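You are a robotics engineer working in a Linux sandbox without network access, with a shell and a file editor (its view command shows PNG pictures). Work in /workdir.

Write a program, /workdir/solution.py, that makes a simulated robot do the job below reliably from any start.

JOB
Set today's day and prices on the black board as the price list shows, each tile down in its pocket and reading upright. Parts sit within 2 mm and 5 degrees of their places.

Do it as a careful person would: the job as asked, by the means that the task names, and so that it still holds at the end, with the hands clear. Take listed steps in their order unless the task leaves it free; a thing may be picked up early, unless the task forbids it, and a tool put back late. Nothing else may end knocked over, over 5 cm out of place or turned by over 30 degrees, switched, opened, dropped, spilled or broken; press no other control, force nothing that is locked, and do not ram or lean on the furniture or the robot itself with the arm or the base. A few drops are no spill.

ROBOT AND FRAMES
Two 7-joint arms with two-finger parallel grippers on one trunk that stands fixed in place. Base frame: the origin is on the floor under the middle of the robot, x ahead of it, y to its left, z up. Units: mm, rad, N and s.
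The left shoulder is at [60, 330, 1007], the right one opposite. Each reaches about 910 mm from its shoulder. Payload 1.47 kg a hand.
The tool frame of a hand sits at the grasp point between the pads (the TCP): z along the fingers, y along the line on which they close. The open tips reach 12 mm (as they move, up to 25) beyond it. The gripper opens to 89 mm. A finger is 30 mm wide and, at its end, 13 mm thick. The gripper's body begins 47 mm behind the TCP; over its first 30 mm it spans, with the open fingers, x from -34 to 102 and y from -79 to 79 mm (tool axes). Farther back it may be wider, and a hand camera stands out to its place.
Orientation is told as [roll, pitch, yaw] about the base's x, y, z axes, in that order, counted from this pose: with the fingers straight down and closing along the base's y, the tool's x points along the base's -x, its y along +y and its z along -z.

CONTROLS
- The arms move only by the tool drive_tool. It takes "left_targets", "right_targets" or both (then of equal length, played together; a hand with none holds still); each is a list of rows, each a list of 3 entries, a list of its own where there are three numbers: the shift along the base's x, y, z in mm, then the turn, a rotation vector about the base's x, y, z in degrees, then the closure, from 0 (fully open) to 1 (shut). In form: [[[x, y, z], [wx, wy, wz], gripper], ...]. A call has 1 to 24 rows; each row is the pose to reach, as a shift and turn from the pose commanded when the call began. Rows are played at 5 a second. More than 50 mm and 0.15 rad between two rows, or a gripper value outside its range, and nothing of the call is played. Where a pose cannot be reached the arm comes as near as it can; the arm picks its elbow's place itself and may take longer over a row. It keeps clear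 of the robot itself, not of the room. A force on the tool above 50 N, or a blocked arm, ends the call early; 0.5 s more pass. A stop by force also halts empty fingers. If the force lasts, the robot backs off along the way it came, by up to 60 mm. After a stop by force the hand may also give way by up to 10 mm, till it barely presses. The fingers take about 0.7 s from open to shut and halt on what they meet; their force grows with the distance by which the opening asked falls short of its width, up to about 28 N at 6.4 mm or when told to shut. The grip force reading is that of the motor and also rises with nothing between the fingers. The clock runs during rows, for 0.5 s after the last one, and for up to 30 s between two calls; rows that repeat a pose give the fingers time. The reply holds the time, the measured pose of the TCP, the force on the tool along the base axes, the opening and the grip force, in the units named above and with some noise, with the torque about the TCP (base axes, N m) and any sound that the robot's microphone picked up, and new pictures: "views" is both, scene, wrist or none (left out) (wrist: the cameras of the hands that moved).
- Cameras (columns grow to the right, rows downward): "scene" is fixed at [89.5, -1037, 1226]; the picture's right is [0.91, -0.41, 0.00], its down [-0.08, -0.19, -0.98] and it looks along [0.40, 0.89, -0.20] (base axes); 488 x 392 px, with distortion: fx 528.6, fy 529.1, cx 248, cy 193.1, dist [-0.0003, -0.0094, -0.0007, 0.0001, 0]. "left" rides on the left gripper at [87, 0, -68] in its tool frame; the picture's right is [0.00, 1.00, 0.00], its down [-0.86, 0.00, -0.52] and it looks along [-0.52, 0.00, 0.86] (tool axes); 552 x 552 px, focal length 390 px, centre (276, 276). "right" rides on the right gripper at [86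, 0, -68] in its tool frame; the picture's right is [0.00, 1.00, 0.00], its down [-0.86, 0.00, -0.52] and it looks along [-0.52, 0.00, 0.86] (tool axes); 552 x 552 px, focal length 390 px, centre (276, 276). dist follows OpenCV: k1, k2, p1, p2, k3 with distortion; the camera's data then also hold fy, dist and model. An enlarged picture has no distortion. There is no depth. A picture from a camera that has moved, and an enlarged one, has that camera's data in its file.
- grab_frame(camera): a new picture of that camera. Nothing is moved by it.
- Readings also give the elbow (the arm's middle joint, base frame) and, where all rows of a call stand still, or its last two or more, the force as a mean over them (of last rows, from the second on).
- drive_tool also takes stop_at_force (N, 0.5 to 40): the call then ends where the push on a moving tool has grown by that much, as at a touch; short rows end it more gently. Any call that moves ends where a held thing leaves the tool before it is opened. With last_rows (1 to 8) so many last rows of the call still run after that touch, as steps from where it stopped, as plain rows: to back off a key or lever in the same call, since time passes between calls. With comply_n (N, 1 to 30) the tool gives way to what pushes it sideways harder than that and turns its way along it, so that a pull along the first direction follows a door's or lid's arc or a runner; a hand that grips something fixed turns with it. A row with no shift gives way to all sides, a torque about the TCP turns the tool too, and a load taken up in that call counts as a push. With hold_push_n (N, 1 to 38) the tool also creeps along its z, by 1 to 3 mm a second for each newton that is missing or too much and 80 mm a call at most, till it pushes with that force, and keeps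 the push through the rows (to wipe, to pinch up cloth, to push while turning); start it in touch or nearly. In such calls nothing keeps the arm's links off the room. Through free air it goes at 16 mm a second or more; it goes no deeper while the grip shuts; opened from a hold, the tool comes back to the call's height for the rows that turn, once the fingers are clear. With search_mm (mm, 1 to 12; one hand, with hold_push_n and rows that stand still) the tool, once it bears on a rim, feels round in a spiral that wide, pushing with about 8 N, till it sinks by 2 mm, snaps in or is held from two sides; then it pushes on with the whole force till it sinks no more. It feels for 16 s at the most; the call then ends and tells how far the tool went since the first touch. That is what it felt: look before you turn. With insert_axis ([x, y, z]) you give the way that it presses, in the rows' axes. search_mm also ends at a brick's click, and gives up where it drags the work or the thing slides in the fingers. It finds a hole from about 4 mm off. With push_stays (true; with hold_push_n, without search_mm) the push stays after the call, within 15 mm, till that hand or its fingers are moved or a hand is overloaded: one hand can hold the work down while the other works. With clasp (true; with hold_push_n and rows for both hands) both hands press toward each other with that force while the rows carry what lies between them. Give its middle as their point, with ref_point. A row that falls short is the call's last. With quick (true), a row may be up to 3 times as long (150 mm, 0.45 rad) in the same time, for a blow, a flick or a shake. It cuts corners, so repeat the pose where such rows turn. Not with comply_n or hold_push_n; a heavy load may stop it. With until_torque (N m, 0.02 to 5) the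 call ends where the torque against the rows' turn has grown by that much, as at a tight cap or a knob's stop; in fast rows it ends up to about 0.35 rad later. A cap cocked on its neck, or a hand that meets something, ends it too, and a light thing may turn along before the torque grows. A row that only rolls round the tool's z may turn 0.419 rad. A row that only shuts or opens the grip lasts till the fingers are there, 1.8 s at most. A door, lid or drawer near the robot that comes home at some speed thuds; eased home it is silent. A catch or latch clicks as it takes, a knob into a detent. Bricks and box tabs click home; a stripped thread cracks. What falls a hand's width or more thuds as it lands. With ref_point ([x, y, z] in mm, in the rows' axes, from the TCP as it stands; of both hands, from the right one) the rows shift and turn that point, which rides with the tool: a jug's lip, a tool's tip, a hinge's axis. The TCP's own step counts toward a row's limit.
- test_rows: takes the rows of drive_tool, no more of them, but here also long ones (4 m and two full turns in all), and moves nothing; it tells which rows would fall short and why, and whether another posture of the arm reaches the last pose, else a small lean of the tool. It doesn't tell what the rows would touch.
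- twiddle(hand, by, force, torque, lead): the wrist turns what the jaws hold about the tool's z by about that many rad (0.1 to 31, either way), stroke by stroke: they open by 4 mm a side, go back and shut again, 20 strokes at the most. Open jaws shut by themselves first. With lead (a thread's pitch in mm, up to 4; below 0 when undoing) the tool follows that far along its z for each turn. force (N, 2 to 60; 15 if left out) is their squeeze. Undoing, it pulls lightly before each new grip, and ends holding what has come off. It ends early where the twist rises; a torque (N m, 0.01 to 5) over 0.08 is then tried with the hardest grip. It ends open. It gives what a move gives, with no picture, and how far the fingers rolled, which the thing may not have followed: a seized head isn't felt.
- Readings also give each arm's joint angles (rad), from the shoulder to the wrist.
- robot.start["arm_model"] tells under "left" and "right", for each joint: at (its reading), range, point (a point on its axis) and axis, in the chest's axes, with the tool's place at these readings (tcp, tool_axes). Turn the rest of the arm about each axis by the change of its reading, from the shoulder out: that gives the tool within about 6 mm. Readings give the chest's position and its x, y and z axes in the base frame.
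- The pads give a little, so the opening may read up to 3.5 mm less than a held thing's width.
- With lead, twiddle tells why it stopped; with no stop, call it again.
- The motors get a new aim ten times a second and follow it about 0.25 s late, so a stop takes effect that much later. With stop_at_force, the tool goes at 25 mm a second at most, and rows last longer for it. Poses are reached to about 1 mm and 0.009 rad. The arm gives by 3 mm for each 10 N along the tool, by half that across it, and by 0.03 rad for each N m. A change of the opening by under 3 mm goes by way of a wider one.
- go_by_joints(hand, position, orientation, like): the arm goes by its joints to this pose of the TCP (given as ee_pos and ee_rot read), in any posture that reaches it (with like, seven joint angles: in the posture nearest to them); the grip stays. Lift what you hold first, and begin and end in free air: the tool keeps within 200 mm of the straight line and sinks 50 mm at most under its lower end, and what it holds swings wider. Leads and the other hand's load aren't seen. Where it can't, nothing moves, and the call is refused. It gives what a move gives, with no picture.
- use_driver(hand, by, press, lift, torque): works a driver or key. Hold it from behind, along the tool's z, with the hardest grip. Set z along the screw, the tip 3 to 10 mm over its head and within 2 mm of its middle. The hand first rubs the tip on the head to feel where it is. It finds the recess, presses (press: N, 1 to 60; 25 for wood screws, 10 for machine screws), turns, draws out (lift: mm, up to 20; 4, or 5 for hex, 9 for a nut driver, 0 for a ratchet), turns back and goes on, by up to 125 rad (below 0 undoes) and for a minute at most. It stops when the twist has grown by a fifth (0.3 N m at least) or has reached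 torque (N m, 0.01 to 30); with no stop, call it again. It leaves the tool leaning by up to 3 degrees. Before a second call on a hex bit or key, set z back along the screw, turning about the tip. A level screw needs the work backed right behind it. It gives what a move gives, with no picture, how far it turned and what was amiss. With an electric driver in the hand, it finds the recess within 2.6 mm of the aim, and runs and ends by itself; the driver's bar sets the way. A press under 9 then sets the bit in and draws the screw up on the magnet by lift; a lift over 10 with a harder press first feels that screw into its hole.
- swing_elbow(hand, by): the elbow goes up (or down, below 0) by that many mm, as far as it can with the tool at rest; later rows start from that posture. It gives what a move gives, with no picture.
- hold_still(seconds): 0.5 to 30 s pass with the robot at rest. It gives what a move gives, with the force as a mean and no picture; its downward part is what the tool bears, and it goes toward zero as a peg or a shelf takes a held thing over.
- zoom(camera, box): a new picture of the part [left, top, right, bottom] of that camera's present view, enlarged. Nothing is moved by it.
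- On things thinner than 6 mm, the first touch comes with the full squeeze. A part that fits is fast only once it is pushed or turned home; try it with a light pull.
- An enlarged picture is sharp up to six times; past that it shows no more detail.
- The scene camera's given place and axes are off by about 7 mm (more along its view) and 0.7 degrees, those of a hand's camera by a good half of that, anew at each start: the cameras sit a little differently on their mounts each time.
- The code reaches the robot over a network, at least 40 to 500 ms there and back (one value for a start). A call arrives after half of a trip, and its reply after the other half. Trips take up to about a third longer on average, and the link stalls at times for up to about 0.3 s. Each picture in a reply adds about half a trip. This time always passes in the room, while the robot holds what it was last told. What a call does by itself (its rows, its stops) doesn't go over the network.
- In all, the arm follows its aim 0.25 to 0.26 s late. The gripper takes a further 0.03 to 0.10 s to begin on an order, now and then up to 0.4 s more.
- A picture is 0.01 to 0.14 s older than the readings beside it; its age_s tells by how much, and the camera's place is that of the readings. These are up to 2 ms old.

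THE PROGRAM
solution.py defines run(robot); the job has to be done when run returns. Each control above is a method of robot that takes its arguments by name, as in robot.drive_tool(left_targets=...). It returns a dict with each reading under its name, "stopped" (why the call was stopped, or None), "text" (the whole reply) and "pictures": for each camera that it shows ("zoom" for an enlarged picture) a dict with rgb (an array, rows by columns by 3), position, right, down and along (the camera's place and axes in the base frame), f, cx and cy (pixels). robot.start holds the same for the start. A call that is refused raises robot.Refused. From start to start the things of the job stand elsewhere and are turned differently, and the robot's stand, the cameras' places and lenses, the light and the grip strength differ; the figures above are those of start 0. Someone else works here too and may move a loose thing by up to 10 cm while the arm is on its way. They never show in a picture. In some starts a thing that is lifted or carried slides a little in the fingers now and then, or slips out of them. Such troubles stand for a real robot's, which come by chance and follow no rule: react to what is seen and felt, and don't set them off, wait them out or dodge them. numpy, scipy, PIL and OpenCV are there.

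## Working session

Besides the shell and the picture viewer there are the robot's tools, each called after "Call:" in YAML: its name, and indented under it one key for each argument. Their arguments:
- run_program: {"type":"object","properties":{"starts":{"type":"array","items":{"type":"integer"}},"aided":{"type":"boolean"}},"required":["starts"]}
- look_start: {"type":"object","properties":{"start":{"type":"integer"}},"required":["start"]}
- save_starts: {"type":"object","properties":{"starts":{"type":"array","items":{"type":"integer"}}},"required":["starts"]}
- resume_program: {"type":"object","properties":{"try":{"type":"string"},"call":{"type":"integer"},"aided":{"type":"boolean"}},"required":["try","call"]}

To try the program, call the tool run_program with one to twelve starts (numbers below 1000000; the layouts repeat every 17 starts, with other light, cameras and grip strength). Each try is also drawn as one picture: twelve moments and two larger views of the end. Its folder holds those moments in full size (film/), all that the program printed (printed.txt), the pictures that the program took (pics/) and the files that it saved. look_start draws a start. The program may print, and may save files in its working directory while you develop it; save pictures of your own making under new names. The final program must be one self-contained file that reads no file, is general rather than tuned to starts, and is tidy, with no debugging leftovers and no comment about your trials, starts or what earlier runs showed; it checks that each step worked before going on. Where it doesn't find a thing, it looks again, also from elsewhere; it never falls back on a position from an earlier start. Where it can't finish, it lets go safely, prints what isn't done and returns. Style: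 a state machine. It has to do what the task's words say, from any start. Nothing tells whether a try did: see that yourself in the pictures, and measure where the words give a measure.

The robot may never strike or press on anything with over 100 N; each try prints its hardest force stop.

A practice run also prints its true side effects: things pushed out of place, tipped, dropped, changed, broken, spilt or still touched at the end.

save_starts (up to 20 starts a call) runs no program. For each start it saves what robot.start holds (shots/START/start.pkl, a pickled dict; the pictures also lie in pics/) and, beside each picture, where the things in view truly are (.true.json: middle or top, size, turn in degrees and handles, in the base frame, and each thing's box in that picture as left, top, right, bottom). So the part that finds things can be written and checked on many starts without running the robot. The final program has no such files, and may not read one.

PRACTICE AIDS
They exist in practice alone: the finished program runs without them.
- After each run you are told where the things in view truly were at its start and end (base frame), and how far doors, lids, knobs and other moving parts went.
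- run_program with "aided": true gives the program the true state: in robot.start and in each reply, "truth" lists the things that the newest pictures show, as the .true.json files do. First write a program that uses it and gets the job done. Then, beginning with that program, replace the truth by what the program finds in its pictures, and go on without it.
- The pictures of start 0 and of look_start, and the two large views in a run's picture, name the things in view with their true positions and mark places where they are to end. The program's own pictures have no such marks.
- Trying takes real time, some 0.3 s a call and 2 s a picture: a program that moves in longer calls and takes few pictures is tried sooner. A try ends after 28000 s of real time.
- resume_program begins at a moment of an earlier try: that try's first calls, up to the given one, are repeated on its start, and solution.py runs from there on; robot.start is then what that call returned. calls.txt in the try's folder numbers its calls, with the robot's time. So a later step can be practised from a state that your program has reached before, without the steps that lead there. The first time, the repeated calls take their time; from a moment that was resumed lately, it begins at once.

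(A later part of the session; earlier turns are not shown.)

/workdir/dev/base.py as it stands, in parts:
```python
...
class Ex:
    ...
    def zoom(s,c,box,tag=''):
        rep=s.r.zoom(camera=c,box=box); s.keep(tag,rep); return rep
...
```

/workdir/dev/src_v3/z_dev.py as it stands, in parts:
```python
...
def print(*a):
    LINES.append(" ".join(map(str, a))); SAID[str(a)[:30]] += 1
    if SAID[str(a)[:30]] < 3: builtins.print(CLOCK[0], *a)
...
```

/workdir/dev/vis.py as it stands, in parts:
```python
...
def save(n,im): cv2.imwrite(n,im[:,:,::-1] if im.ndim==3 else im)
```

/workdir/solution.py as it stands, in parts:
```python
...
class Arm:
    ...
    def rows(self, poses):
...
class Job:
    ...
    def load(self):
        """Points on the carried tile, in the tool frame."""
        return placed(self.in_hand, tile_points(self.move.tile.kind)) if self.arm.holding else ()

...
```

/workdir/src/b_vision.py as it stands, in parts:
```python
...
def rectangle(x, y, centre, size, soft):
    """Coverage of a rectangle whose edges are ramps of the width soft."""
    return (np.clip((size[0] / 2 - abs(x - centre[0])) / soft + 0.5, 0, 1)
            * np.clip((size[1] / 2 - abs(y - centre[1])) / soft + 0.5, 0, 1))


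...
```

View /workdir/dev/pairs.png

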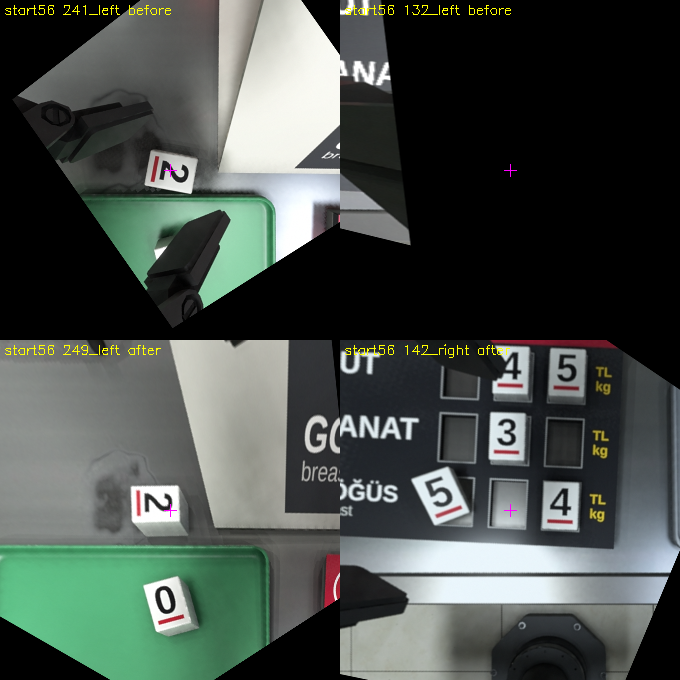

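Call:
run_program:
  starts: [1003,20417,77777,123456,250001,314159,480213,555555,618034,702811,864200,999983]

```text
start 1003: the program ran to its end; ended at 474 s after 200 calls; force stops 0; side effects: none; picture: runs/022_start1003/film.png
truly, at the start (base frame, mm): black price board middle [646.0, 113.0, 849.0], turned -87.0 degrees; tuesday tile middle [643.0, 470.0, 853.0], turned -84.0 degrees; number one tile middle [479.0, 324.0, 849.0], turned 164.0 degrees; number four tile middle [708.0, -162.0, 853.0], turned -160.0 degrees; number five tile middle [482.0, -203.0, 849.0], turned -100.0 degrees; number two tile middle [820.0, 363.0, 849.0], turned 80.0 degrees; number three tile middle [702.0, -292.0, 853.0], turned -82.0 degrees; number seven tile middle [547.0, 414.0, 853.0], turned -119.0 degrees; number two tile middle [880.0, -185.0, 849.0], turned -9.0 degrees; number five tile middle [652.0, 606.0, 849.0], turned 40.0 degrees; number four tile middle [630.0, -102.0, 853.0], turned -155.0 degrees; friday tile middle [570.0, -197.0, 853.0], turned -79.0 degrees; number eight tile middle [565.0, 351.0, 853.0], turned -6.0 degrees; number six tile middle [640.0, -241.0, 853.0], turned -80.0 degrees; grey parts tray middle [642.0, -195.0, 846.0], turned -90.0 degrees
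truly, at the end (base frame, mm): black price board middle [646.0, 113.0, 849.0], turned -87.0 degrees; tuesday tile middle [737.0, 39.0, 861.0], turned -87.0 degrees; number one tile middle [675.0, 117.0, 861.0], turned -87.0 degrees; number four tile middle [568.0, 16.0, 861.0], turned -87.0 degrees; number five tile middle [680.0, 22.0, 861.0], turned -87.0 degrees; number two tile middle [619.0, 113.0, 861.0], turned -87.0 degrees; number three tile middle [622.0, 66.0, 861.0], turned -87.0 degrees; number seven tile middle [624.0, 19.0, 861.0], turned -87.0 degrees; number two tile middle [563.0, 111.0, 861.0], turned -87.0 degrees; number five tile middle [566.0, 64.0, 861.0], turned -87.0 degrees; number four tile middle [678.0, 69.0, 861.0], turned -87.0 degrees; number eight tile middle [565.0, 351.0, 853.0], turned -6.0 degrees; green parts tray middle [642.0, 425.0, 846.0], turned -90.0 degrees; number zero tile middle [717.0, 383.0, 853.0], turned -75.0 degrees; friday tile middle [570.0, -197.0, 853.0], turned -79.0 degrees; number six tile middle [640.0, -241.0, 853.0], turned -80.0 degrees
The day and all prices are set.

start 20417: the program ran to its end; ended at 523 s after 210 calls; force stops 0; side effects: none; picture: runs/022_start20417/film.png
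truly, at the start (base frame, mm): black price board middle [646.0, 113.0, 849.0], turned -87.0 degrees; tuesday tile middle [643.0, 470.0, 853.0], turned -84.0 degrees; number one tile middle [479.0, 324.0, 849.0], turned 164.0 degrees; number four tile middle [708.0, -162.0, 853.0], turned -160.0 degrees; number five tile middle [482.0, -203.0, 849.0], turned -100.0 degrees; number two tile middle [820.0, 363.0, 849.0], turned 80.0 degrees; number three tile middle [702.0, -292.0, 853.0], turned -82.0 degrees; number seven tile middle [547.0, 414.0, 853.0], turned -119.0 degrees; number two tile middle [880.0, -185.0, 849.0], turned -9.0 degrees; number five tile middle [652.0, 606.0, 849.0], turned 40.0 degrees; number four tile middle [630.0, -102.0, 853.0], turned -155.0 degrees; number eight tile middle [565.0, 351.0, 853.0], turned -6.0 degrees; friday tile middle [570.0, -197.0, 853.0], turned -79.0 degrees; number six tile middle [640.0, -241.0, 853.0], turned -80.0 degrees
truly, at the end (base frame, mm): black price board middle [646.0, 113.0, 849.0], turned -87.0 degrees; tuesday tile middle [736.0, 39.0, 861.0], turned -87.0 degrees; number one tile middle [676.0, 117.0, 861.0], turned -87.0 degrees; number four tile middle [569.0, 17.0, 861.0], turned -87.0 degrees; number five tile middle [681.0, 23.0, 861.0], turned -87.0 degrees; number two tile middle [620.0, 113.0, 861.0], turned -87.0 degrees; number three tile middle [622.0, 67.0, 861.0], turned -87.0 degrees; number seven tile middle [624.0, 20.0, 861.0], turned -87.0 degrees; number two tile middle [563.0, 110.0, 861.0], turned -87.0 degrees; number five tile middle [565.0, 63.0, 861.0], turned -87.0 degrees; number four tile middle [678.0, 69.0, 861.0], turned -87.0 degrees; friday tile middle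 [570.0, -197.0, 853.0], turned -79.0 degrees; number six tile middle [640.0, -241.0, 853.0], turned -80.0 degrees; grey parts tray middle [642.0, -195.0, 846.0], turned -90.0 degrees
The tile did not go into its pocket.
The day and all prices are set.

start 77777: the program ran to its end; ended at 612 s after 240 calls; force stops 0; side effects: none; picture: runs/022_start77777/film.png
truly, at the start (base frame, mm): black price board middle [597.0, 28.0, 849.0], turned 88.0 degrees; tuesday tile middle [677.0, 480.0, 849.0], turned 26.0 degrees; number one tile middle [548.0, 510.0, 849.0], turned -21.0 degrees; number four tile middle [815.0, -292.0, 849.0], turned 86.0 degrees; number five tile middle [481.0, -423.0, 849.0], turned 143.0 degrees; number two tile middle [742.0, 385.0, 853.0], turned -13.0 degrees; number three tile middle [686.0, -199.0, 853.0], turned 81.0 degrees; number seven tile middle [618.0, 262.0, 853.0], turned 40.0 degrees; number two tile middle [882.0, -289.0, 849.0], turned -164.0 degrees; number five tile middle [602.0, 353.0, 853.0], turned 65.0 degrees; number four tile middle [702.0, -401.0, 853.0], turned 75.0 degrees; number eight tile middle [565.0, 251.0, 853.0], turned -6.0 degrees; friday tile middle [562.0, -302.0, 853.0], turned -79.0 degrees; green parts tray middle [642.0, 325.0, 846.0], turned -90.0 degrees
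truly, at the end (base frame, mm): black price board middle [596.0, 28.0, 849.0], turned 88.0 degrees; tuesday tile middle [512.0, 109.0, 861.0], turned 87.0 degrees; number one tile middle [565.0, 28.0, 861.0], turned 88.0 degrees; number four tile middle [681.0, 116.0, 861.0], turned 88.0 degrees; number five tile middle [679.0, 70.0, 861.0], turned 87.0 degrees; number two tile middle [622.0, 24.0, 861.0], turned 88.0 degrees; number three tile middle [624.0, 71.0, 861.0], turned 88.0 degrees; number seven tile middle [625.0, 119.0, 861.0], turned 88.0 degrees; number two tile middle [677.0, 23.0, 861.0], turned 88.0 degrees; number five tile middle [570.0, 121.0, 861.0], turned 88.0 degrees; number four tile middle [568.0, 74.0, 861.0], turned 88.0 degrees; friday tile middle [563.0, -302.0, 853.0], turned -78.0 degrees; number six tile middle [634.0, -345.0, 853.0], turned -79.0 degrees; number eight tile middle [565.0, 251.0, 853.0], turned -6.0 degrees; green parts tray middle [642.0, 325.0, 846.0], turned -90.0 degrees; grey parts tray middle [635.0, -299.0, 846.0], turned -89.0 degrees
CARRY: the tile slipped out of the fingers
The day and all prices are set.

start 123456: the program ran to its end; ended at 515 s after 207 calls; force stops 0; side effects: none; picture: runs/022_start123456/film.png
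truly, at the start (base frame, mm): black price board middle [597.0, 28.0, 849.0], turned 88.0 degrees; tuesday tile middle [677.0, 480.0, 849.0], turned 26.0 degrees; number one tile middle [548.0, 510.0, 849.0], turned -21.0 degrees; number four tile middle [815.0, -292.0, 849.0], turned 86.0 degrees; number five tile middle [481.0, -423.0, 849.0], turned 143.0 degrees; number two tile middle [742.0, 385.0, 853.0], turned -13.0 degrees; number three tile middle [686.0, -199.0, 853.0], turned 81.0 degrees; number seven tile middle [618.0, 262.0, 853.0], turned 40.0 degrees; number two tile middle [882.0, -289.0, 849.0], turned -164.0 degrees; number five tile middle [602.0, 353.0, 853.0], turned 65.0 degrees; number four tile middle [702.0, -401.0, 853.0], turned 75.0 degrees; friday tile middle [562.0, -302.0, 853.0], turned -79.0 degrees; number eight tile middle [565.0, 251.0, 853.0], turned -6.0 degrees; grey parts tray middle [634.0, -299.0, 846.0], turned -90.0 degrees; number six tile middle [633.0, -345.0, 853.0], turned -80.0 degrees; green parts tray middle [642.0, 325.0, 846.0], turned -90.0 degrees
truly, at the end (base frame, mm): black price board middle [597.0, 28.0, 849.0], turned 88.0 degrees; tuesday tile middle [514.0, 110.0, 861.0], turned 88.0 degrees; number one tile middle [567.0, 27.0, 861.0], turned 88.0 degrees; number four tile middle [683.0, 117.0, 861.0], turned 88.0 degrees; number five tile middle [570.0, 121.0, 861.0], turned 87.0 degrees; number two tile middle [624.0, 24.0, 861.0], turned 88.0 degrees; number three tile middle [624.0, 71.0, 861.0], turned 88.0 degrees; number seven tile middle [627.0, 119.0, 861.0], turned 88.0 degrees; number two tile middle [679.0, 23.0, 861.0], turned 88.0 degrees; number five tile middle [681.0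, 70.0, 861.0], turned 88.0 degrees; number four tile middle [569.0, 73.0, 861.0], turned 88.0 degrees; friday tile middle [562.0, -302.0, 853.0], turned -79.0 degrees; number six tile middle [633.0, -345.0, 853.0], turned -80.0 degrees; number eight tile middle [565.0, 251.0, 853.0], turned -6.0 degrees; green parts tray middle [642.0, 325.0, 846.0], turned -90.0 degrees; grey parts tray middle [634.0, -299.0, 846.0], turned -90.0 degrees
The day and all prices are set.

start 250001: the program ran to its end; ended at 433 s after 189 calls; force stops 0; side effects: none; picture: runs/022_start250001/film.png
truly, at the start (base frame, mm): black price board middle [611.0, 35.0, 849.0], turned -86.0 degrees; tuesday tile middle [490.0, 351.0, 849.0], turned 90.0 degrees; number one tile middle [674.0, 531.0, 849.0], turned -74.0 degrees; number four tile middle [730.0, -373.0, 853.0], turned 97.0 degrees; number five tile middle [550.0, -148.0, 849.0], turned 95.0 degrees; number two tile middle [814.0, 415.0, 849.0], turned 46.0 degrees; number three tile middle [486.0, -152.0, 849.0], turned -167.0 degrees; number seven tile middle [626.0, 251.0, 853.0], turned -77.0 degrees; number two tile middle [741.0, -235.0, 853.0], turned 89.0 degrees; number five tile middle [583.0, 350.0, 853.0], turned 129.0 degrees; number four tile middle [644.0, -285.0, 853.0], turned 159.0 degrees; number eight tile middle [565.0, 251.0, 853.0], turned -6.0 degrees; friday tile middle [570.0, -297.0, 853.0], turned -79.0 degrees
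truly, at the end (base frame, mm): black price board middle [611.0, 35.0, 849.0], turned -86.0 degrees; tuesday tile middle [704.0, -37.0, 861.0], turned -86.0 degrees; number one tile middle [642.0, 39.0, 861.0], turned -86.0 degrees; number four tile middle [645.0, -7.0, 861.0], turned -86.0 degrees; number five tile middle [533.0, -17.0, 861.0], turned -86.0 degrees; number two tile middle [586.0, 35.0, 861.0], turned -86.0 degrees; number three tile middle [588.0, -13.0, 861.0], turned -86.0 degrees; number seven tile middle [593.0, -60.0, 861.0], turned -86.0 degrees; number two tile middle [530.0, 30.0, 861.0], turned -86.0 degrees; number five tile middle [649.0, -55.0, 861.0], turned -86.0 degrees; number four tile middle [536.0, -63.0, 861.0], turned -86.0 degrees; number eight tile middle [565.0, 251.0, 853.0], turned -6.0 degrees; green parts tray middle [642.0, 325.0, 846.0], turned -90.0 degrees; grey parts tray middle [642.0, -295.0, 846.0], turned -90.0 degrees; number zero tile middle [717.0, 283.0, 853.0], turned -75.0 degrees
The day and all prices are set.

start 314159: the program ran to its end; ended at 505 s after 191 calls; force stops 0; side effects: none; picture: runs/022_start314159/film.png
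truly, at the start (base frame, mm): black price board middle [611.0, 35.0, 849.0], turned -86.0 degrees; tuesday tile middle [490.0, 351.0, 849.0], turned 90.0 degrees; number one tile middle [674.0, 531.0, 849.0], turned -74.0 degrees; number four tile middle [730.0, -373.0, 853.0], turned 97.0 degrees; number five tile middle [550.0, -148.0, 849.0], turned 95.0 degrees; number two tile middle [814.0, 415.0, 849.0], turned 46.0 degrees; number three tile middle [486.0, -152.0, 849.0], turned -167.0 degrees; number seven tile middle [626.0, 251.0, 853.0], turned -77.0 degrees; number two tile middle [741.0, -235.0, 853.0], turned 89.0 degrees; number five tile middle [583.0, 350.0, 853.0], turned 129.0 degrees; number four tile middle [644.0, -285.0, 853.0], turned 159.0 degrees; number eight tile middle [565.0, 251.0, 853.0], turned -6.0 degrees; friday tile middle [570.0, -297.0, 853.0], turned -79.0 degrees; green parts tray middle [642.0, 325.0, 846.0], turned -90.0 degrees; grey parts tray middle [642.0, -295.0, 846.0], turned -90.0 degrees; number six tile middle [640.0, -341.0, 853.0], turned -80.0 degrees
truly, at the end (base frame, mm): black price board middle [611.0, 34.0, 849.0], turned -86.0 degrees; tuesday tile middle [704.0, -36.0, 861.0], turned -85.0 degrees; number one tile middle [641.0, 39.0, 861.0], turned -85.0 degrees; number four tile middle [644.0, -9.0, 861.0], turned -86.0 degrees; number five tile middle [532.0, -16.0, 861.0], turned -86.0 degrees; number two tile middle [585.0, 35.0, 861.0], turned -86.0 degrees; number three tile middle [588.0, -13.0, 861.0], turned -86.0 degrees; number seven tile middle [592.0, -60.0, 861.0], turned -86.0 degrees; number two tile middle [529.0, 30.0, 861.0], turned -86.0 degrees; number five tile middle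 [648.0, -55.0, 861.0], turned -86.0 degrees; number four tile middle [535.0, -64.0, 861.0], turned -86.0 degrees; friday tile middle [570.0, -297.0, 853.0], turned -79.0 degrees; number six tile middle [640.0, -341.0, 853.0], turned -80.0 degrees; number eight tile middle [565.0, 251.0, 853.0], turned -6.0 degrees; green parts tray middle [642.0, 325.0, 846.0], turned -90.0 degrees; grey parts tray middle [642.0, -295.0, 846.0], turned -90.0 degrees
The day and all prices are set.

start 480213: the program ran to its end; ended at 602 s after 251 calls; force stops 0; side effects: none; picture: runs/022_start480213/film.png
truly, at the start (base frame, mm): black price board middle [593.0, 39.0, 849.0], turned -90.0 degrees; tuesday tile middle [552.0, 486.0, 849.0], turned -83.0 degrees; number one tile middle [543.0, 382.0, 853.0], turned 58.0 degrees; number four tile middle [746.0, -368.0, 853.0], turned 92.0 degrees; number five tile middle [488.0, -173.0, 849.0], turned -153.0 degrees; number two tile middle [802.0, 312.0, 849.0], turned -10.0 degrees; number three tile middle [702.0, -218.0, 853.0], turned 89.0 degrees; number seven tile middle [491.0, 276.0, 849.0], turned -179.0 degrees; number two tile middle [829.0, -293.0, 849.0], turned 162.0 degrees; number five tile middle [670.0, 470.0, 849.0], turned 88.0 degrees; number four tile middle [697.0, -300.0, 853.0], turned 177.0 degrees; friday tile middle [570.0, -297.0, 853.0], turned -79.0 degrees; grey parts tray middle [642.0, -295.0, 846.0], turned -90.0 degrees; number six tile middle [640.0, -341.0, 853.0], turned -80.0 degrees; number eight tile middle [565.0, 251.0, 853.0], turned -6.0 degrees
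truly, at the end (base frame, mm): black price board middle [593.0, 39.0, 849.0], turned -90.0 degrees; tuesday tile middle [682.0, -38.0, 861.0], turned -90.0 degrees; number one tile middle [624.0, 42.0, 861.0], turned -90.0 degrees; number four tile middle [624.0, -6.0, 861.0], turned -90.0 degrees; number five tile middle [512.0, -6.0, 861.0], turned -90.0 degrees; number two tile middle [511.0, 40.0, 861.0], turned -90.0 degrees; number three tile middle [567.0, -6.0, 861.0], turned -90.0 degrees; number seven tile middle [568.0, -53.0, 861.0], turned -89.0 degrees; number two tile middle [567.0, 41.0, 861.0], turned -90.0 degrees; number five tile middle [625.0, -52.0, 861.0], turned -89.0 degrees; number four tile middle [513.0, -54.0, 861.0], turned -90.0 degrees; friday tile middle [570.0, -297.0, 853.0], turned -79.0 degrees; number six tile middle [640.0, -341.0, 853.0], turned -80.0 degrees; number eight tile middle [565.0, 251.0, 853.0], turned -6.0 degrees; green parts tray middle [642.0, 325.0, 846.0], turned -90.0 degrees; grey parts tray middle [642.0, -295.0, 846.0], turned -90.0 degrees
The fingers closed to 0.2 mm, not on the tile's sides.
The day and all prices are set.

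start 555555: the program ran to its end; ended at 1799 s after 801 calls; force stops 0; side effects: none; picture: runs/022_start555555/film.png
truly, at the start (base frame, mm): black price board middle [624.0, 87.0, 849.0], turned -90.0 degrees; tuesday tile middle [697.0, 447.0, 853.0], turned -17.0 degrees; number one tile middle [490.0, 370.0, 849.0], turned -21.0 degrees; number four tile middle [824.0, -305.0, 849.0], turned 124.0 degrees; number five tile middle [488.0, -357.0, 849.0], turned 159.0 degrees; number two tile middle [818.0, 346.0, 849.0], turned -115.0 degrees; number three tile middle [562.0, -170.0, 853.0], turned 54.0 degrees; number seven tile middle [632.0, 528.0, 849.0], turned 96.0 degrees; number two tile middle [709.0, -243.0, 853.0], turned 36.0 degrees; number five tile middle [625.0, 339.0, 853.0], turned -79.0 degrees; number four tile middle [653.0, -400.0, 849.0], turned -9.0 degrees; friday tile middle [570.0, -247.0, 853.0], turned -79.0 degrees; number six tile middle [640.0, -291.0, 853.0], turned -80.0 degrees; grey parts tray middle [642.0, -245.0, 846.0], turned -90.0 degrees; number eight tile middle [565.0, 301.0, 853.0], turned -6.0 degrees
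truly, at the end (base frame, mm): black price board middle [624.0, 87.0, 849.0], turned -90.0 degrees; tuesday tile middle [701.0, 42.0, 868.0], turned 110.0 degrees; number one tile middle [654.0, 90.0, 861.0], turned -90.0 degrees; number four tile middle [654.0, 43.0, 861.0], turned -90.0 degrees; number five tile middle [655.0, -5.0, 861.0], turned -90.0 degrees; number two tile middle [598.0, 90.0, 861.0], turned -90.0 degrees; number three tile middle [599.0, 43.0, 861.0], turned -90.0 degrees; number seven tile middle [599.0, -5.0, 861.0], turned -90.0 degrees; number two tile middle [543.0, 89.0, 861.0], turned -90.0 degrees; number five tile middle [543.0, 41.0, 861.0], turned -90.0 degrees; number four tile middle [543.0, -5.0, 861.0], turned -89.0 degrees; number eight tile middle [565.0, 301.0, 853.0], turned -6.0 degrees; green parts tray middle [642.0, 375.0, 846.0], turned -90.0 degrees; friday tile middle [570.0, -247.0, 853.0], turned -79.0 degrees; number six tile middle [640.0, -291.0, 853.0], turned -80.0 degrees; number zero tile middle [717.0, 333.0, 853.0], turned -75.0 degrees
The tile did not go into its pocket.
The tile did not go into its pocket.
The tile did not go into its pocket.
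The tile did not go into its pocket.
The tile did not go into its pocket.
The tile did not go into its pocket.
The tile did not go into its pocket.
The tile did not go into its pocket.
The tile did not go into its pocket.
The tile did not go into its pocket.
The tile did not go into its pocket.
The tile did not go into its pocket.
The tile did not go into its pocket.
The tile did not go into its pocket.
The tile did not go into its pocket.
The tile did not go into its pocket.
The tile did not go into its pocket.
The tile did not go into its pocket.
The tile did not go into its pocket.
The tile did not go into its pocket.
The tile did not go into its pocket.
The tile did not go into its pocket.
The tile did not go into its pocket.
The tile did not go into its pocket.
The tile did not go into its pocket.
The tile did not go into its pocket.
The tile did not go into its pocket.
The tile did not go into its pocket.
The tile did not go into its pocket.
The tile did not go into its pocket.
The tile did not go into its pocket.
The tile did not go into its pocket.
The tile did not go into its pocket.
The tile did not go into its pocket.
The tile did not go into its pocket.
The tile did not go into its pocket.
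The tile did not go into its pocket.
The tile did not go into its pocket.
The tile did not go into its pocket.
The tile did not go into its pocket.
The tile did not go into its pocket.
The tile did not go into its pocket.
The tile did not go into its pocket.
The tile did not go into its pocket.
The tile did not go into its pocket.
The tile did not go into its pocket.
The tile did not go into its pocket.
The tile did not go into its pocket.
The tile did not go into its pocket.
The tile did not go into its pocket.
The tile did not go into its pocket.
The fingers met something on their way down.
The fingers met something on their way down.
Giving up: SURVEY was tried too often.
Not done: the day

start 618034: the program ran to its end; ended at 550 s after 190 calls; force stops 0; side effects: none; picture: runs/022_start618034/film.png
truly, at the start (base frame, mm): black price board middle [611.0, 35.0, 849.0], turned -86.0 degrees; tuesday tile middle [490.0, 351.0, 849.0], turned 90.0 degrees; number one tile middle [674.0, 531.0, 849.0], turned -74.0 degrees; number four tile middle [730.0, -373.0, 853.0], turned 97.0 degrees; number five tile middle [550.0, -148.0, 849.0], turned 95.0 degrees; number two tile middle [814.0, 415.0, 849.0], turned 46.0 degrees; number three tile middle [486.0, -152.0, 849.0], turned -167.0 degrees; number seven tile middle [626.0, 251.0, 853.0], turned -77.0 degrees; number two tile middle [741.0, -235.0, 853.0], turned 89.0 degrees; number five tile middle [583.0, 350.0, 853.0], turned 129.0 degrees; number four tile middle [644.0, -285.0, 853.0], turned 159.0 degrees; friday tile middle [570.0, -297.0, 853.0], turned -79.0 degrees; grey parts tray middle [642.0, -295.0, 846.0], turned -90.0 degrees; number eight tile middle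 [565.0, 251.0, 853.0], turned -6.0 degrees; number six tile middle [640.0, -341.0, 853.0], turned -80.0 degrees; green parts tray middle [642.0, 325.0, 846.0], turned -90.0 degrees
truly, at the end (base frame, mm): black price board middle [611.0, 35.0, 849.0], turned -86.0 degrees; tuesday tile middle [704.0, -36.0, 861.0], turned -86.0 degrees; number one tile middle [641.0, 39.0, 861.0], turned -86.0 degrees; number four tile middle [644.0, -8.0, 861.0], turned -86.0 degrees; number five tile middle [533.0, -17.0, 861.0], turned -86.0 degrees; number two tile middle [586.0, 35.0, 861.0], turned -86.0 degrees; number three tile middle [589.0, -12.0, 861.0], turned -86.0 degrees; number seven tile middle [592.0, -60.0, 861.0], turned -86.0 degrees; number two tile middle [529.0, 30.0, 861.0], turned -86.0 degrees; number five tile middle [648.0, -55.0, 861.0], turned -86.0 degrees; number four tile middle [536.0, -64.0, 861.0], turned -86.0 degrees; friday tile middle [570.0, -297.0, 853.0], turned -79.0 degrees; number six tile middle [640.0, -341.0, 853.0], turned -80.0 degrees; number eight tile middle [565.0, 251.0, 853.0], turned -6.0 degrees; green parts tray middle [642.0, 325.0, 846.0], turned -90.0 degrees; grey parts tray middle [642.0, -295.0, 846.0], turned -90.0 degrees
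The day and all prices are set.

start 702811: the program ran to its end; ended at 699 s after 262 calls; force stops 0; side effects: none; picture: runs/022_start702811/film.png
truly, at the start (base frame, mm): black price board middle [593.0, 39.0, 849.0], turned -90.0 degrees; tuesday tile middle [552.0, 486.0, 849.0], turned -83.0 degrees; number one tile middle [543.0, 382.0, 853.0], turned 58.0 degrees; number four tile middle [746.0, -368.0, 853.0], turned 92.0 degrees; number five tile middle [488.0, -173.0, 849.0], turned -153.0 degrees; number two tile middle [802.0, 312.0, 849.0], turned -10.0 degrees; number three tile middle [702.0, -218.0, 853.0], turned 89.0 degrees; number seven tile middle [491.0, 276.0, 849.0], turned -179.0 degrees; number two tile middle [829.0, -293.0, 849.0], turned 162.0 degrees; number five tile middle [670.0, 470.0, 849.0], turned 88.0 degrees; number four tile middle [697.0, -300.0, 853.0], turned 177.0 degrees; number eight tile middle [565.0, 251.0, 853.0], turned -6.0 degrees; friday tile middle [570.0, -297.0, 853.0], turned -79.0 degrees; grey parts tray middle [642.0, -295.0, 846.0], turned -90.0 degrees; number six tile middle [640.0, -341.0, 853.0], turned -80.0 degrees
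truly, at the end (base frame, mm): black price board middle [593.0, 39.0, 849.0], turned -90.0 degrees; tuesday tile middle [681.0, -38.0, 861.0], turned -90.0 degrees; number one tile middle [623.0, 41.0, 861.0], turned -90.0 degrees; number four tile middle [624.0, -6.0, 861.0], turned -89.0 degrees; number five tile middle [512.0, -7.0, 861.0], turned -90.0 degrees; number two tile middle [511.0, 41.0, 861.0], turned -90.0 degrees; number three tile middle [567.0, -6.0, 861.0], turned -90.0 degrees; number seven tile middle [569.0, -53.0, 861.0], turned -90.0 degrees; number two tile middle [568.0, 40.0, 861.0], turned -89.0 degrees; number five tile middle [623.0, -52.0, 861.0], turned -90.0 degrees; number four tile middle [512.0, -54.0, 861.0], turned -90.0 degrees; friday tile middle [570.0, -297.0, 853.0], turned -79.0 degrees; number six tile middle [640.0, -341.0, 853.0], turned -80.0 degrees; green parts tray middle [642.0, 325.0, 846.0], turned -90.0 degrees; grey parts tray middle [642.0, -295.0, 846.0], turned -90.0 degrees; number zero tile middle [717.0, 283.0, 853.0], turned -75.0 degrees
CARRY: the tile slipped out of the fingers
CARRY: the tile slipped out of the fingers
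CARRY: the tile slipped out of the fingers
The day and all prices are set.

start 864200: the program ran to its end; ended at 629 s after 242 calls; force stops 0; side effects: none; picture: runs/022_start864200/film.png
truly, at the start (base frame, mm): black price board middle [635.0, -33.0, 849.0], turned -93.0 degrees; tuesday tile middle [643.0, 320.0, 853.0], turned -84.0 degrees; number one tile middle [570.0, 273.0, 853.0], turned -102.0 degrees; number four tile middle [717.0, -387.0, 853.0], turned -70.0 degrees; number five tile middle [610.0, -521.0, 849.0], turned -75.0 degrees; number two tile middle [794.0, 239.0, 849.0], turned 170.0 degrees; number three tile middle [487.0, -239.0, 849.0], turned -39.0 degrees; number seven tile middle [476.0, 287.0, 849.0], turned -12.0 degrees; number two tile middle [827.0, -372.0, 849.0], turned -121.0 degrees; number five tile middle [645.0, 246.0, 853.0], turned 6.0 degrees; number four tile middle [631.0, -267.0, 853.0], turned 58.0 degrees; number eight tile middle [565.0, 201.0, 853.0], turned -6.0 degrees; friday tile middle [570.0, -347.0, 853.0], turned -79.0 degrees; number six tile middle [640.0, -391.0, 853.0], turned -80.0 degrees; green parts tray middle [642.0, 275.0, 846.0], turned -90.0 degrees; grey parts tray middle [642.0, -345.0, 846.0], turned -90.0 degrees
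truly, at the end (base frame, mm): black price board middle [635.0, -33.0, 849.0], turned -93.0 degrees; tuesday tile middle [719.0, -115.0, 861.0], turned -93.0 degrees; number one tile middle [666.0, -33.0, 861.0], turned -93.0 degrees; number four tile middle [663.0, -80.0, 861.0], turned -93.0 degrees; number five tile middle [661.0, -127.0, 861.0], turned -93.0 degrees; number two tile middle [553.0, -27.0, 861.0], turned -92.0 degrees; number three tile middle [607.0, -76.0, 861.0], turned -93.0 degrees; number seven tile middle [604.0, -124.0, 861.0], turned -93.0 degrees; number two tile middle [610.0, -30.0, 861.0], turned -93.0 degrees; number five tile middle [551.0, -74.0, 861.0], turned -92.0 degrees; number four tile middle [548.0, -121.0, 861.0], turned -92.0 degrees; friday tile middle [570.0, -347.0, 853.0], turned -79.0 degrees; grey parts tray middle [642.0, -345.0, 846.0], turned -90.0 degrees; green parts tray middle [641.0, 275.0, 846.0], turned -90.0 degrees
GRASP: the tile slipped out of the fingers
The day and all prices are set.

start 999983: the program ran to its end; ended at 497 s after 197 calls; force stops 0; side effects: none; picture: runs/022_start999983/film.png
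truly, at the start (base frame, mm): black price board middle [616.0, 229.0, 849.0], turned -89.0 degrees; tuesday tile middle [557.0, 524.0, 853.0], turned -133.0 degrees; number one tile middle [480.0, 597.0, 849.0], turned -98.0 degrees; number four tile middle [714.0, -180.0, 853.0], turned 28.0 degrees; number five tile middle [605.0, -27.0, 853.0], turned -105.0 degrees; number two tile middle [710.0, 577.0, 853.0], turned 136.0 degrees; number three tile middle [511.0, -286.0, 849.0], turned -24.0 degrees; number seven tile middle [546.0, 716.0, 849.0], turned 99.0 degrees; number two tile middle [898.0, -132.0, 849.0], turned 15.0 degrees; number five tile middle [629.0, 534.0, 853.0], turned 2.0 degrees; number four tile middle [651.0, -86.0, 853.0], turned -169.0 degrees; friday tile middle [570.0, -97.0, 853.0], turned -79.0 degrees; number six tile middle [640.0, -141.0, 853.0], turned -80.0 degrees; grey parts tray middle [642.0, -95.0, 846.0], turned -90.0 degrees
truly, at the end (base frame, mm): black price board middle [616.0, 229.0, 849.0], turned -89.0 degrees; tuesday tile middle [704.0, 153.0, 861.0], turned -89.0 degrees; number one tile middle [646.0, 232.0, 861.0], turned -89.0 degrees; number four tile middle [536.0, 136.0, 861.0], turned -89.0 degrees; number five tile middle [535.0, 182.0, 861.0], turned -89.0 degrees; number two tile middle [590.0, 231.0, 861.0], turned -89.0 degrees; number three tile middle [591.0, 183.0, 861.0], turned -89.0 degrees; number seven tile middle [592.0, 136.0, 861.0], turned -89.0 degrees; number two tile middle [534.0, 230.0, 861.0], turned -89.0 degrees; number five tile middle [647.0, 136.0, 861.0], turned -89.0 degrees; number four tile middle [647.0, 185.0, 861.0], turned -89.0 degrees; number eight tile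 middle [565.0, 451.0, 853.0], turned -6.0 degrees; green parts tray middle [642.0, 525.0, 846.0], turned -90.0 degrees; number zero tile middle [717.0, 483.0, 853.0], turned -75.0 degrees
The day and all prices are set.
```

```bash
cd /workdir; r=022_start555555; awk '{printf "%s", ($4=="drive_tool"?"d":($4=="grab_frame"?"G":substr($4,1,1)))}' runs/$r/calls.txt; echo; ls runs/$r/pics | grep png | sed 's/.png//; s/_left/L/; s/_right/R/' | tr '\n' ' '
```

```text
ddGzdGdGdGdGdGdgdGdGdGdGdGdGgddGdGdgdddGddGdGtdGddddGdddGtdGdddddGdddGtdGddddGddddGtddGddddGddddGdtdGddddGdddGtdGddddGdddGtdGddddGdddGtdGddddGdddGdtdGddddddGdddGdtddGddddGdddGdtdGddddGdddGdddGdGdddGdddGtdGddddGdddGdddGdGdddGdddGtddGddddGdddGdddGdGdddGdddGtdGddddGdddGdddGdGdddGdddGtdGddddGdddGdddGdGdddGdddGtddGddddGdddGdddGdGdddGdddGtdGddddGdddGdddGdGdddGdddGtdGddddGdddGdddGdGdddGdddGtdGddddGdddGdddGdGdddGdddGtdGddddGdddGdddGdGdddGdddGtddGddddGdddGdddGdGdddGdddGtdGddddGdddGdddGdGdddGdddGtdGddddGdddGdddGdGdddGdddGtdGddddGdddGdddGdGdddGdddGtddGddddGdddGdddGdGdddGdddGtdGddddGdddGdddGdGdddGdddGtddGddddGdddGdddGdGdddGdddGtdGddddGdddGdGdGdGdGddGdGdGdGgdGdGdddGdGdGdGdGdGdGdGdGdGdGdGddGdGdGdGdGdGdGdGdGdGdGdGdddGdGdGgdGdGdGddGdGdGdGdGdGddGdGdGddGdGdGtdGdddGdGgdGdGdGdGdGdGdGddGdGdGdGdGdGdtdGdddGdGdGdd
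000L 000R 000_scene 004L 005_zoom 007L 010L 012L 015L 017L 023R 025R 028R 030R 033R 036R 041R 043R 052L 056L 058L 062L 068L 073L 077L 084L 089L 093L 099L 105L 109L 115L 122L 127R 132R 137R 140R 146R 151R 154R 160R 164R 168R 173R 178R 182L 190L 195L 200R 206R 210R 215L 220L 224L 229L 231L 235L 239L 242L 248L 252L 256L 258L 263L 267L 271L 277L 281L 285L 287L 291L 295L 299L 304L 308L 312L 314L 319L 323L 326L 331L 335L 340L 342L 346L 350L 354L 360L 364L 368L 370L 374L 378L 381L 387L 391L 395L 397L 401L 405L 409L 414L 418L 422L 424L 428L 433L 436L 441L 445L 449L 451L 456L 460L 463L 468L 472L 476L 478L 483L 487L 491L 496L 500L 504L 506L 511L 515L 518L 523L 527L 531L 533L 537L 542L 545L 550L 554L 558L 560L 564L 568L 571L 577L 581L 585L 587L 591L 595L 599L 604L 609L 613L 615L 619L 623L 626L 631L 635L 639L 642L 646L 650L 654L 659L 663L 667L 669L 673L 678L 681L 686L 690L 692L 694L 696L 698L 701L 703L 705L 707L 711L 713L 717R 719R 721R 723R 725R 727R 729R 731R 733R 735R 737R 739R 743L 745L 747L 749L 751L 753L 755L 757L 759L 761L 763L 765L 769R 771R 773R 776R 778R 781R 784R 786R 788R 790R 792R 794R 797L 799L 801L 804L 806L 808L 811L 816L 818L 821L 823L 825L 827L 829L 831L 833L 836R 838R 840R 842R 844R 846R 850L 855L 857L 859L 
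```

View /workdir/runs/022_start555555/film.png

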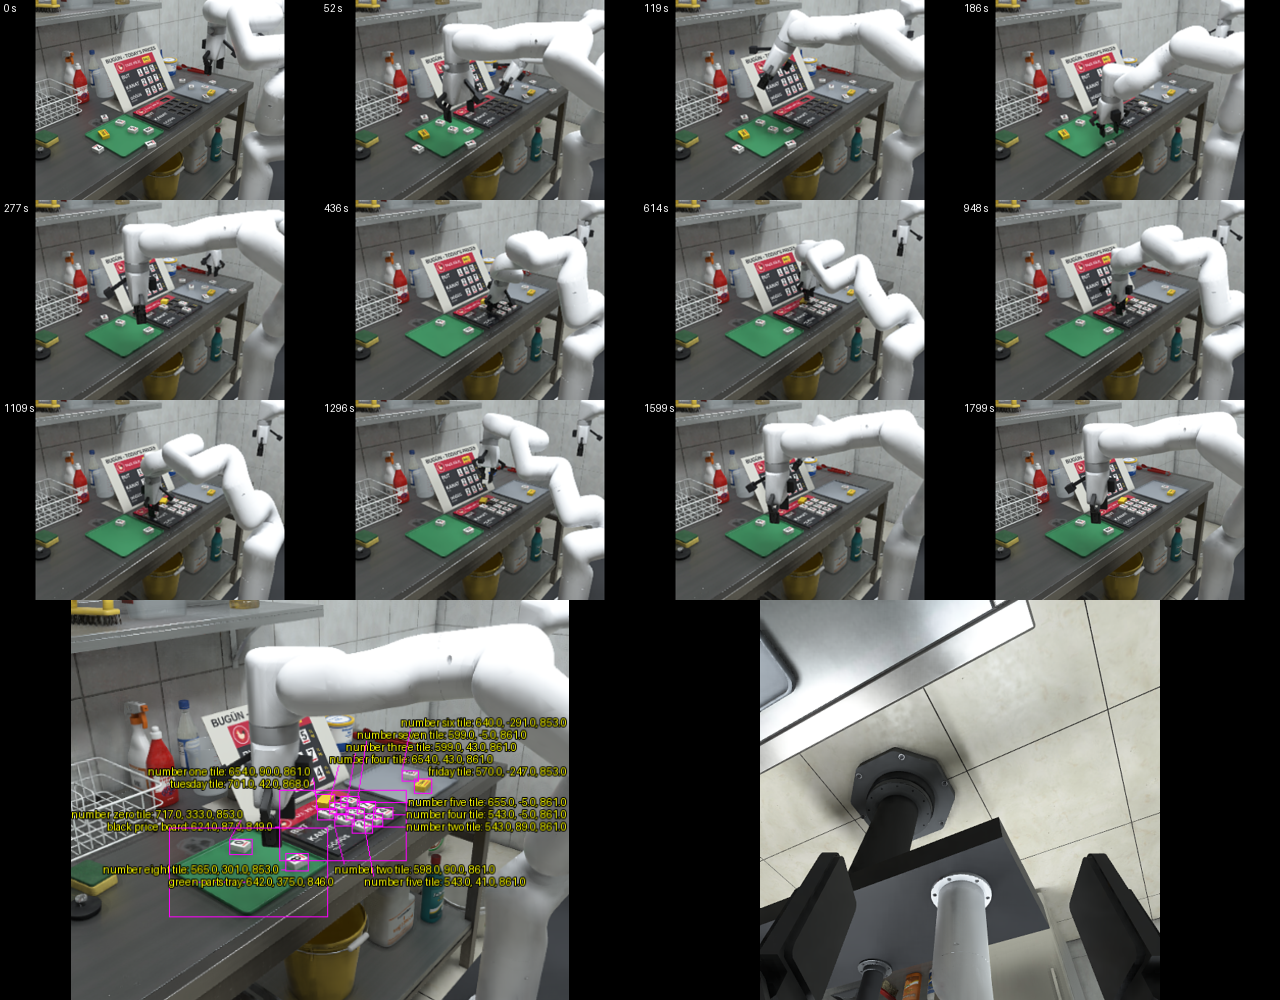

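```bash
cd /workdir; cat > dev/mont2.py <<'EOF'
import sys,glob
from PIL import Image, ImageDraw
r=sys.argv[1]; ids=sys.argv[2:]; S=345; n=4
W=Image.new('RGB',(S*n,S*((len(ids)+n-1)//n)))
for i,k in enumerate(ids):
    p=glob.glob(f'/workdir/runs/{r}/pics/{int(k):03d}_*.png')[0]
    im=Image.open(p).convert('RGB').resize((S,S),Image.LANCZOS); d=ImageDraw.Draw(im); d.rectangle((0,0,70,14),fill='black'); d.text((3,2),p.split('/')[-1][:-4],fill='yellow')
    W.paste(im,(S*(i%n),S*(i//n)))
W.save('/workdir/dev/m.png')
EOF
python3 dev/mont2.py 022_start555555 109 115 122 195 200 206 210 215 220 224 229 231 235 239 242 248
```

```text
(no output)
```

View /workdir/dev/m.png

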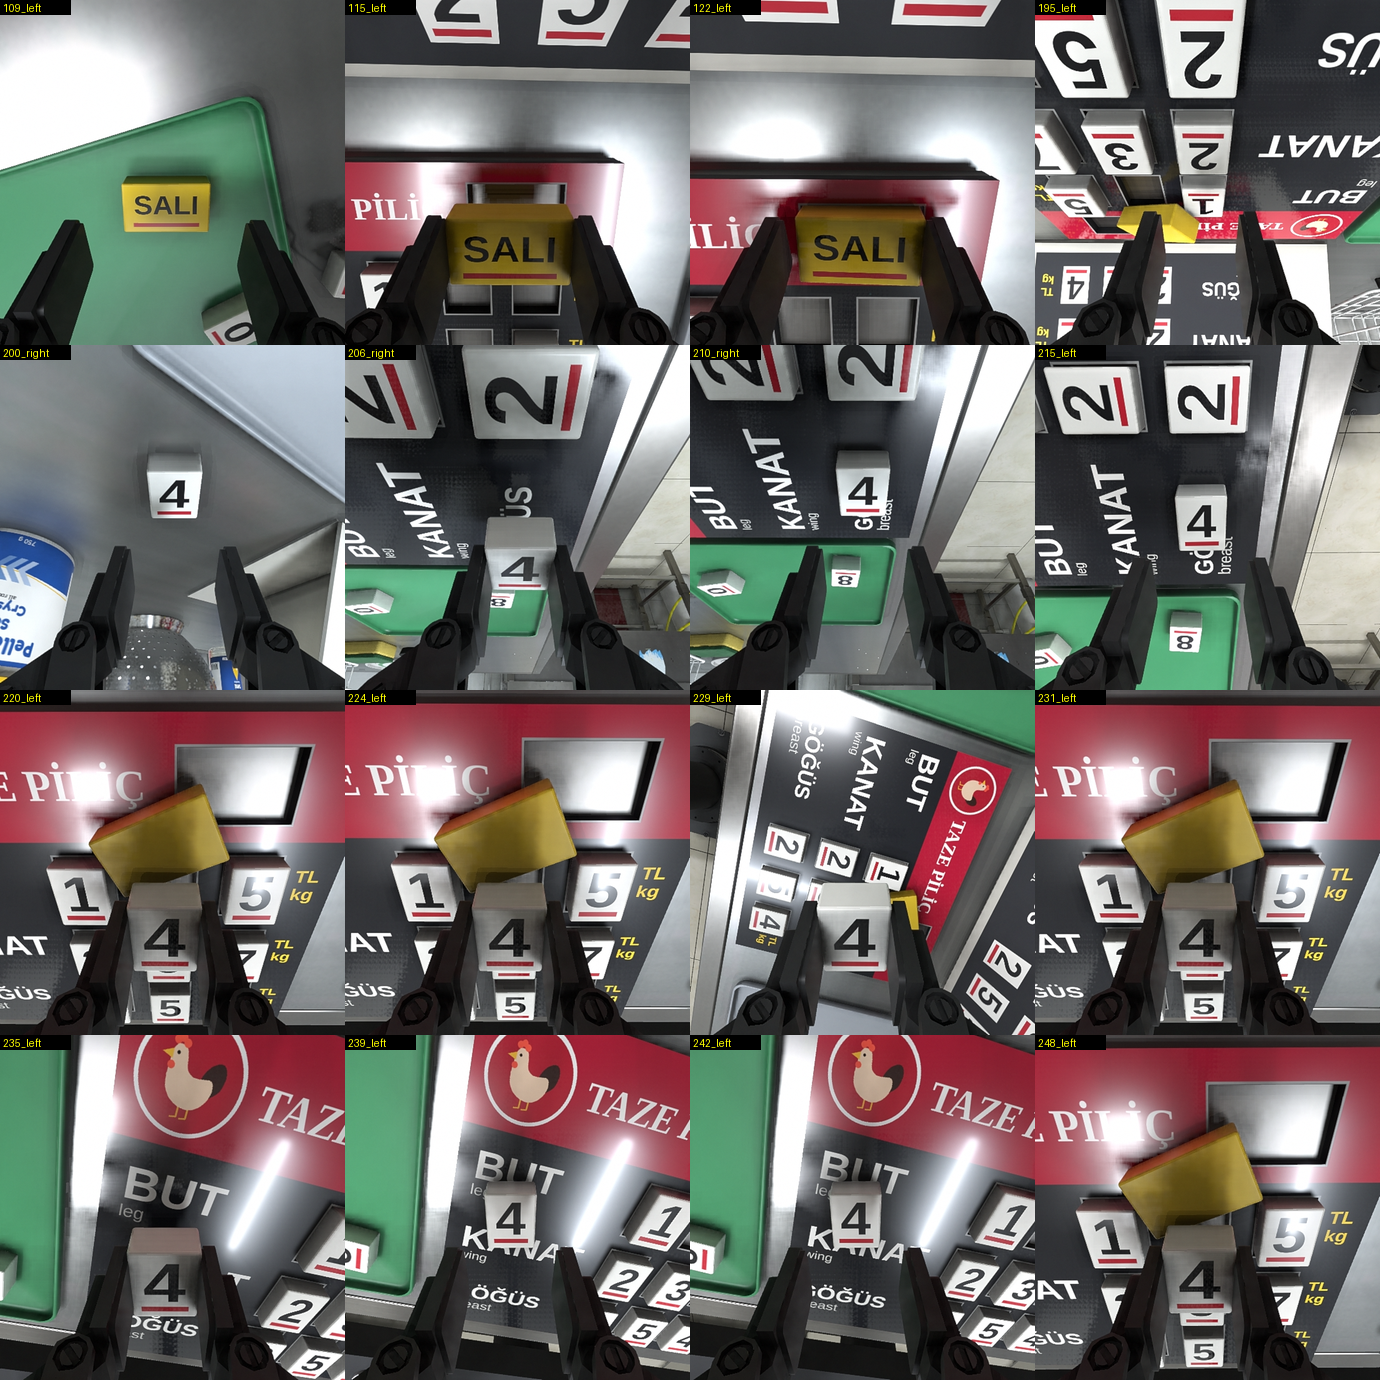

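```bash
cd /workdir; cp solution.py dev/solution_v3_final.py; sed -n '88,100p' runs/022_start555555/calls.txt; cat > dev/openings.py <<'EOF'
import glob,pickle,numpy as np
for d in sorted(glob.glob('/workdir/runs/01[3-8]_*/log.pkl'))[::2]:
    log=pickle.load(open(d,'rb')); out={}
    for i,(n,kw,r) in enumerate(log):
        if n!='drive_tool': continue
        key=next(k for k in kw if k.endswith('_targets')); h=key[:-8]; rows=kw[key]
        if len(rows)==4 and 0<rows[0][2]<1 and np.linalg.norm(rows[-1][0])<0.01:
            prev=log[i-1][2]; w=prev.get(h+'_grip_width')
            if w and w>20 and r[h+'_grip_width']-w<7: out.setdefault(min((30,34,40,56),key=lambda x:abs(x-w)),[]).append((w,r[h+'_grip_width'],prev[h+'_grasp_force']))
    print(d.split('/')[-2],{k:np.mean(v,0).round(1).tolist() for k,v in sorted(out.items())})
EOF
python3 dev/openings.py
```

```text
88 228.2 s drive_tool
89 230.0 s drive_tool
90 231.6 s drive_tool
91 236.2 s drive_tool
92 236.5 s grab_frame
93 241.3 s drive_tool
94 259.3 s drive_tool
95 261.4 s drive_tool
96 262.7 s drive_tool
97 263.0 s grab_frame
98 272.0 s drive_tool
99 272.4 s test_rows
100 276.6 s drive_tool
013_start14 {30: [30.1, 33.9, 20.8], 34: [33.9, 38.0, 21.3], 40: [39.9, 43.6, 20.8]}
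013_start18 {30: [30.0, 33.6, 24.7], 40: [40.0, 43.9, 24.8], 56: [55.8, 59.7, 24.5]}
013_start2 {30: [29.8, 33.3, 27.7], 40: [40.1, 43.7, 27.5], 56: [56.1, 59.9, 27.9]}
014_start21 {30: [29.9, 33.9, 27.9], 40: [40.1, 44.1, 27.6], 56: [56.1, 59.8, 27.8]}
014_start24 {30: [30.0, 34.0, 28.3], 40: [40.0, 44.1, 28.0], 56: [55.9, 59.6, 27.2]}
014_start26 {30: [29.9, 33.7, 27.9], 40: [40.0, 44.0, 27.9], 56: [55.8, 60.0, 27.1]}
014_start28 {30: [30.0, 33.8, 23.1], 40: [40.1, 43.3, 23.0], 56: [56.2, 60.0, 22.5]}
014_start30 {30: [29.9, 33.7, 20.8], 40: [40.0, 44.0, 20.9], 56: [56.1, 60.0, 20.7]}
014_start32 {30: [30.1, 34.0, 27.9], 40: [40.0, 44.2, 27.8], 56: [56.2, 59.9, 27.8]}
016_start40 {30: [30.0, 33.9, 27.9], 40: [40.1, 44.0, 27.7], 56: [56.2, 60.3, 27.3]}
017_start42 {30: [30.0, 33.9, 20.9], 40: [40.0, 43.8, 21.1], 56: [56.1, 59.8, 21.2]}
017_start45 {30: [30.0, 34.0, 28.0], 40: [40.0, 43.8, 27.7], 56: [55.9, 59.8, 27.9]}
018_start47 {30: [29.9, 34.1, 27.7], 40: [39.9, 43.6, 27.9], 56: [55.9, 60.0, 27.9]}
```

```bash
cd /workdir; cat > solution.py <<'EOF'
def run(robot):
    s = robot.start
    print([l for l in s["text"].split("\n") if not l.startswith(("right", "chest")) and "joint" not in l], "arm_model" in s)
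    r = robot.grab_frame(camera="left")
    print([t for t in r.get("truth", []) if "tues" in t["name"]])
    robot.zoom(camera="scene", box=[200, 160, 340, 260])
EOF
```

```text
(no output)
```

Call:
resume_program:
  try: "022_start555555"
  call: 93
  aided: true

```text
start 555555: the program ran to its end; ended at 239 s after 2 calls; force stops 0; side effects: price day is still touched; picture: runs/023_start555555/film.png
truly, at the start (base frame, mm): black price board middle [624.0, 87.0, 849.0], turned -90.0 degrees; tuesday tile middle [697.0, 447.0, 853.0], turned -17.0 degrees; number one tile middle [490.0, 370.0, 849.0], turned -21.0 degrees; number four tile middle [824.0, -305.0, 849.0], turned 124.0 degrees; number five tile middle [488.0, -357.0, 849.0], turned 159.0 degrees; number two tile middle [818.0, 346.0, 849.0], turned -115.0 degrees; number three tile middle [562.0, -170.0, 853.0], turned 54.0 degrees; number seven tile middle [632.0, 528.0, 849.0], turned 96.0 degrees; number two tile middle [709.0, -243.0, 853.0], turned 36.0 degrees; number five tile middle [625.0, 339.0, 853.0], turned -79.0 degrees; number four tile middle [653.0, -400.0, 849.0], turned -9.0 degrees; friday tile middle [570.0, -247.0, 853.0], turned -79.0 degrees; number six tile middle [640.0, -291.0, 853.0], turned -80.0 degrees; grey parts tray middle [642.0, -245.0, 846.0], turned -90.0 degrees; number eight tile middle [565.0, 301.0, 853.0], turned -6.0 degrees
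truly, at the end (base frame, mm): black price board middle [624.0, 87.0, 849.0], turned -90.0 degrees; tuesday tile middle [712.0, 9.0, 861.0], turned -90.0 degrees; number one tile middle [655.0, 90.0, 861.0], turned -90.0 degrees; number four tile middle [824.0, -305.0, 849.0], turned 124.0 degrees; number five tile middle [488.0, -357.0, 849.0], turned 159.0 degrees; number two tile middle [818.0, 346.0, 849.0], turned -115.0 degrees; number three tile middle [562.0, -170.0, 853.0], turned 54.0 degrees; number seven tile middle [599.0, -5.0, 861.0], turned -90.0 degrees; number two tile middle [709.0, -243.0, 853.0], turned 36.0 degrees; number five tile middle [543.0, 42.0, 861.0], turned -90.0 degrees; price list middle [884.0, 31.0, 973.0], turned -91.0 degrees; grey parts tray middle [642.0, -245.0, 846.0], turned -90.0 degrees; friday tile middle [570.0, -247.0, 853.0], turned -79.0 degrees; number six tile middle [640.0, -291.0, 853.0], turned -80.0 degrees; number zero tile middle [717.0, 333.0, 853.0], turned -75.0 degrees; number eight tile middle [565.0, 301.0, 853.0], turned -6.0 degrees
['time: 237.9', 'left_ee_pos: [712.1, 9.1, 884.8]', 'left_ee_rot: [-0.002, 0.264, -3.138]', 'left_ft_force: [0.2, 1.8, 3.2]', 'left_torque: [0.03, -0.05, -0.03]', 'left_grip_width: 56.1', 'left_grasp_force: 24.5', 'left_elbow: [278.7, 210.9, 1167.1]'] True
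[{'name': 'tuesday tile', 'centre': [712.0, 9.0, 861.0], 'size': [56.0, 34.0, 18.0], 'yaw': -90.0, 'tilt': 0, 'foot_top_z': [852.0, 870.0]}]
```

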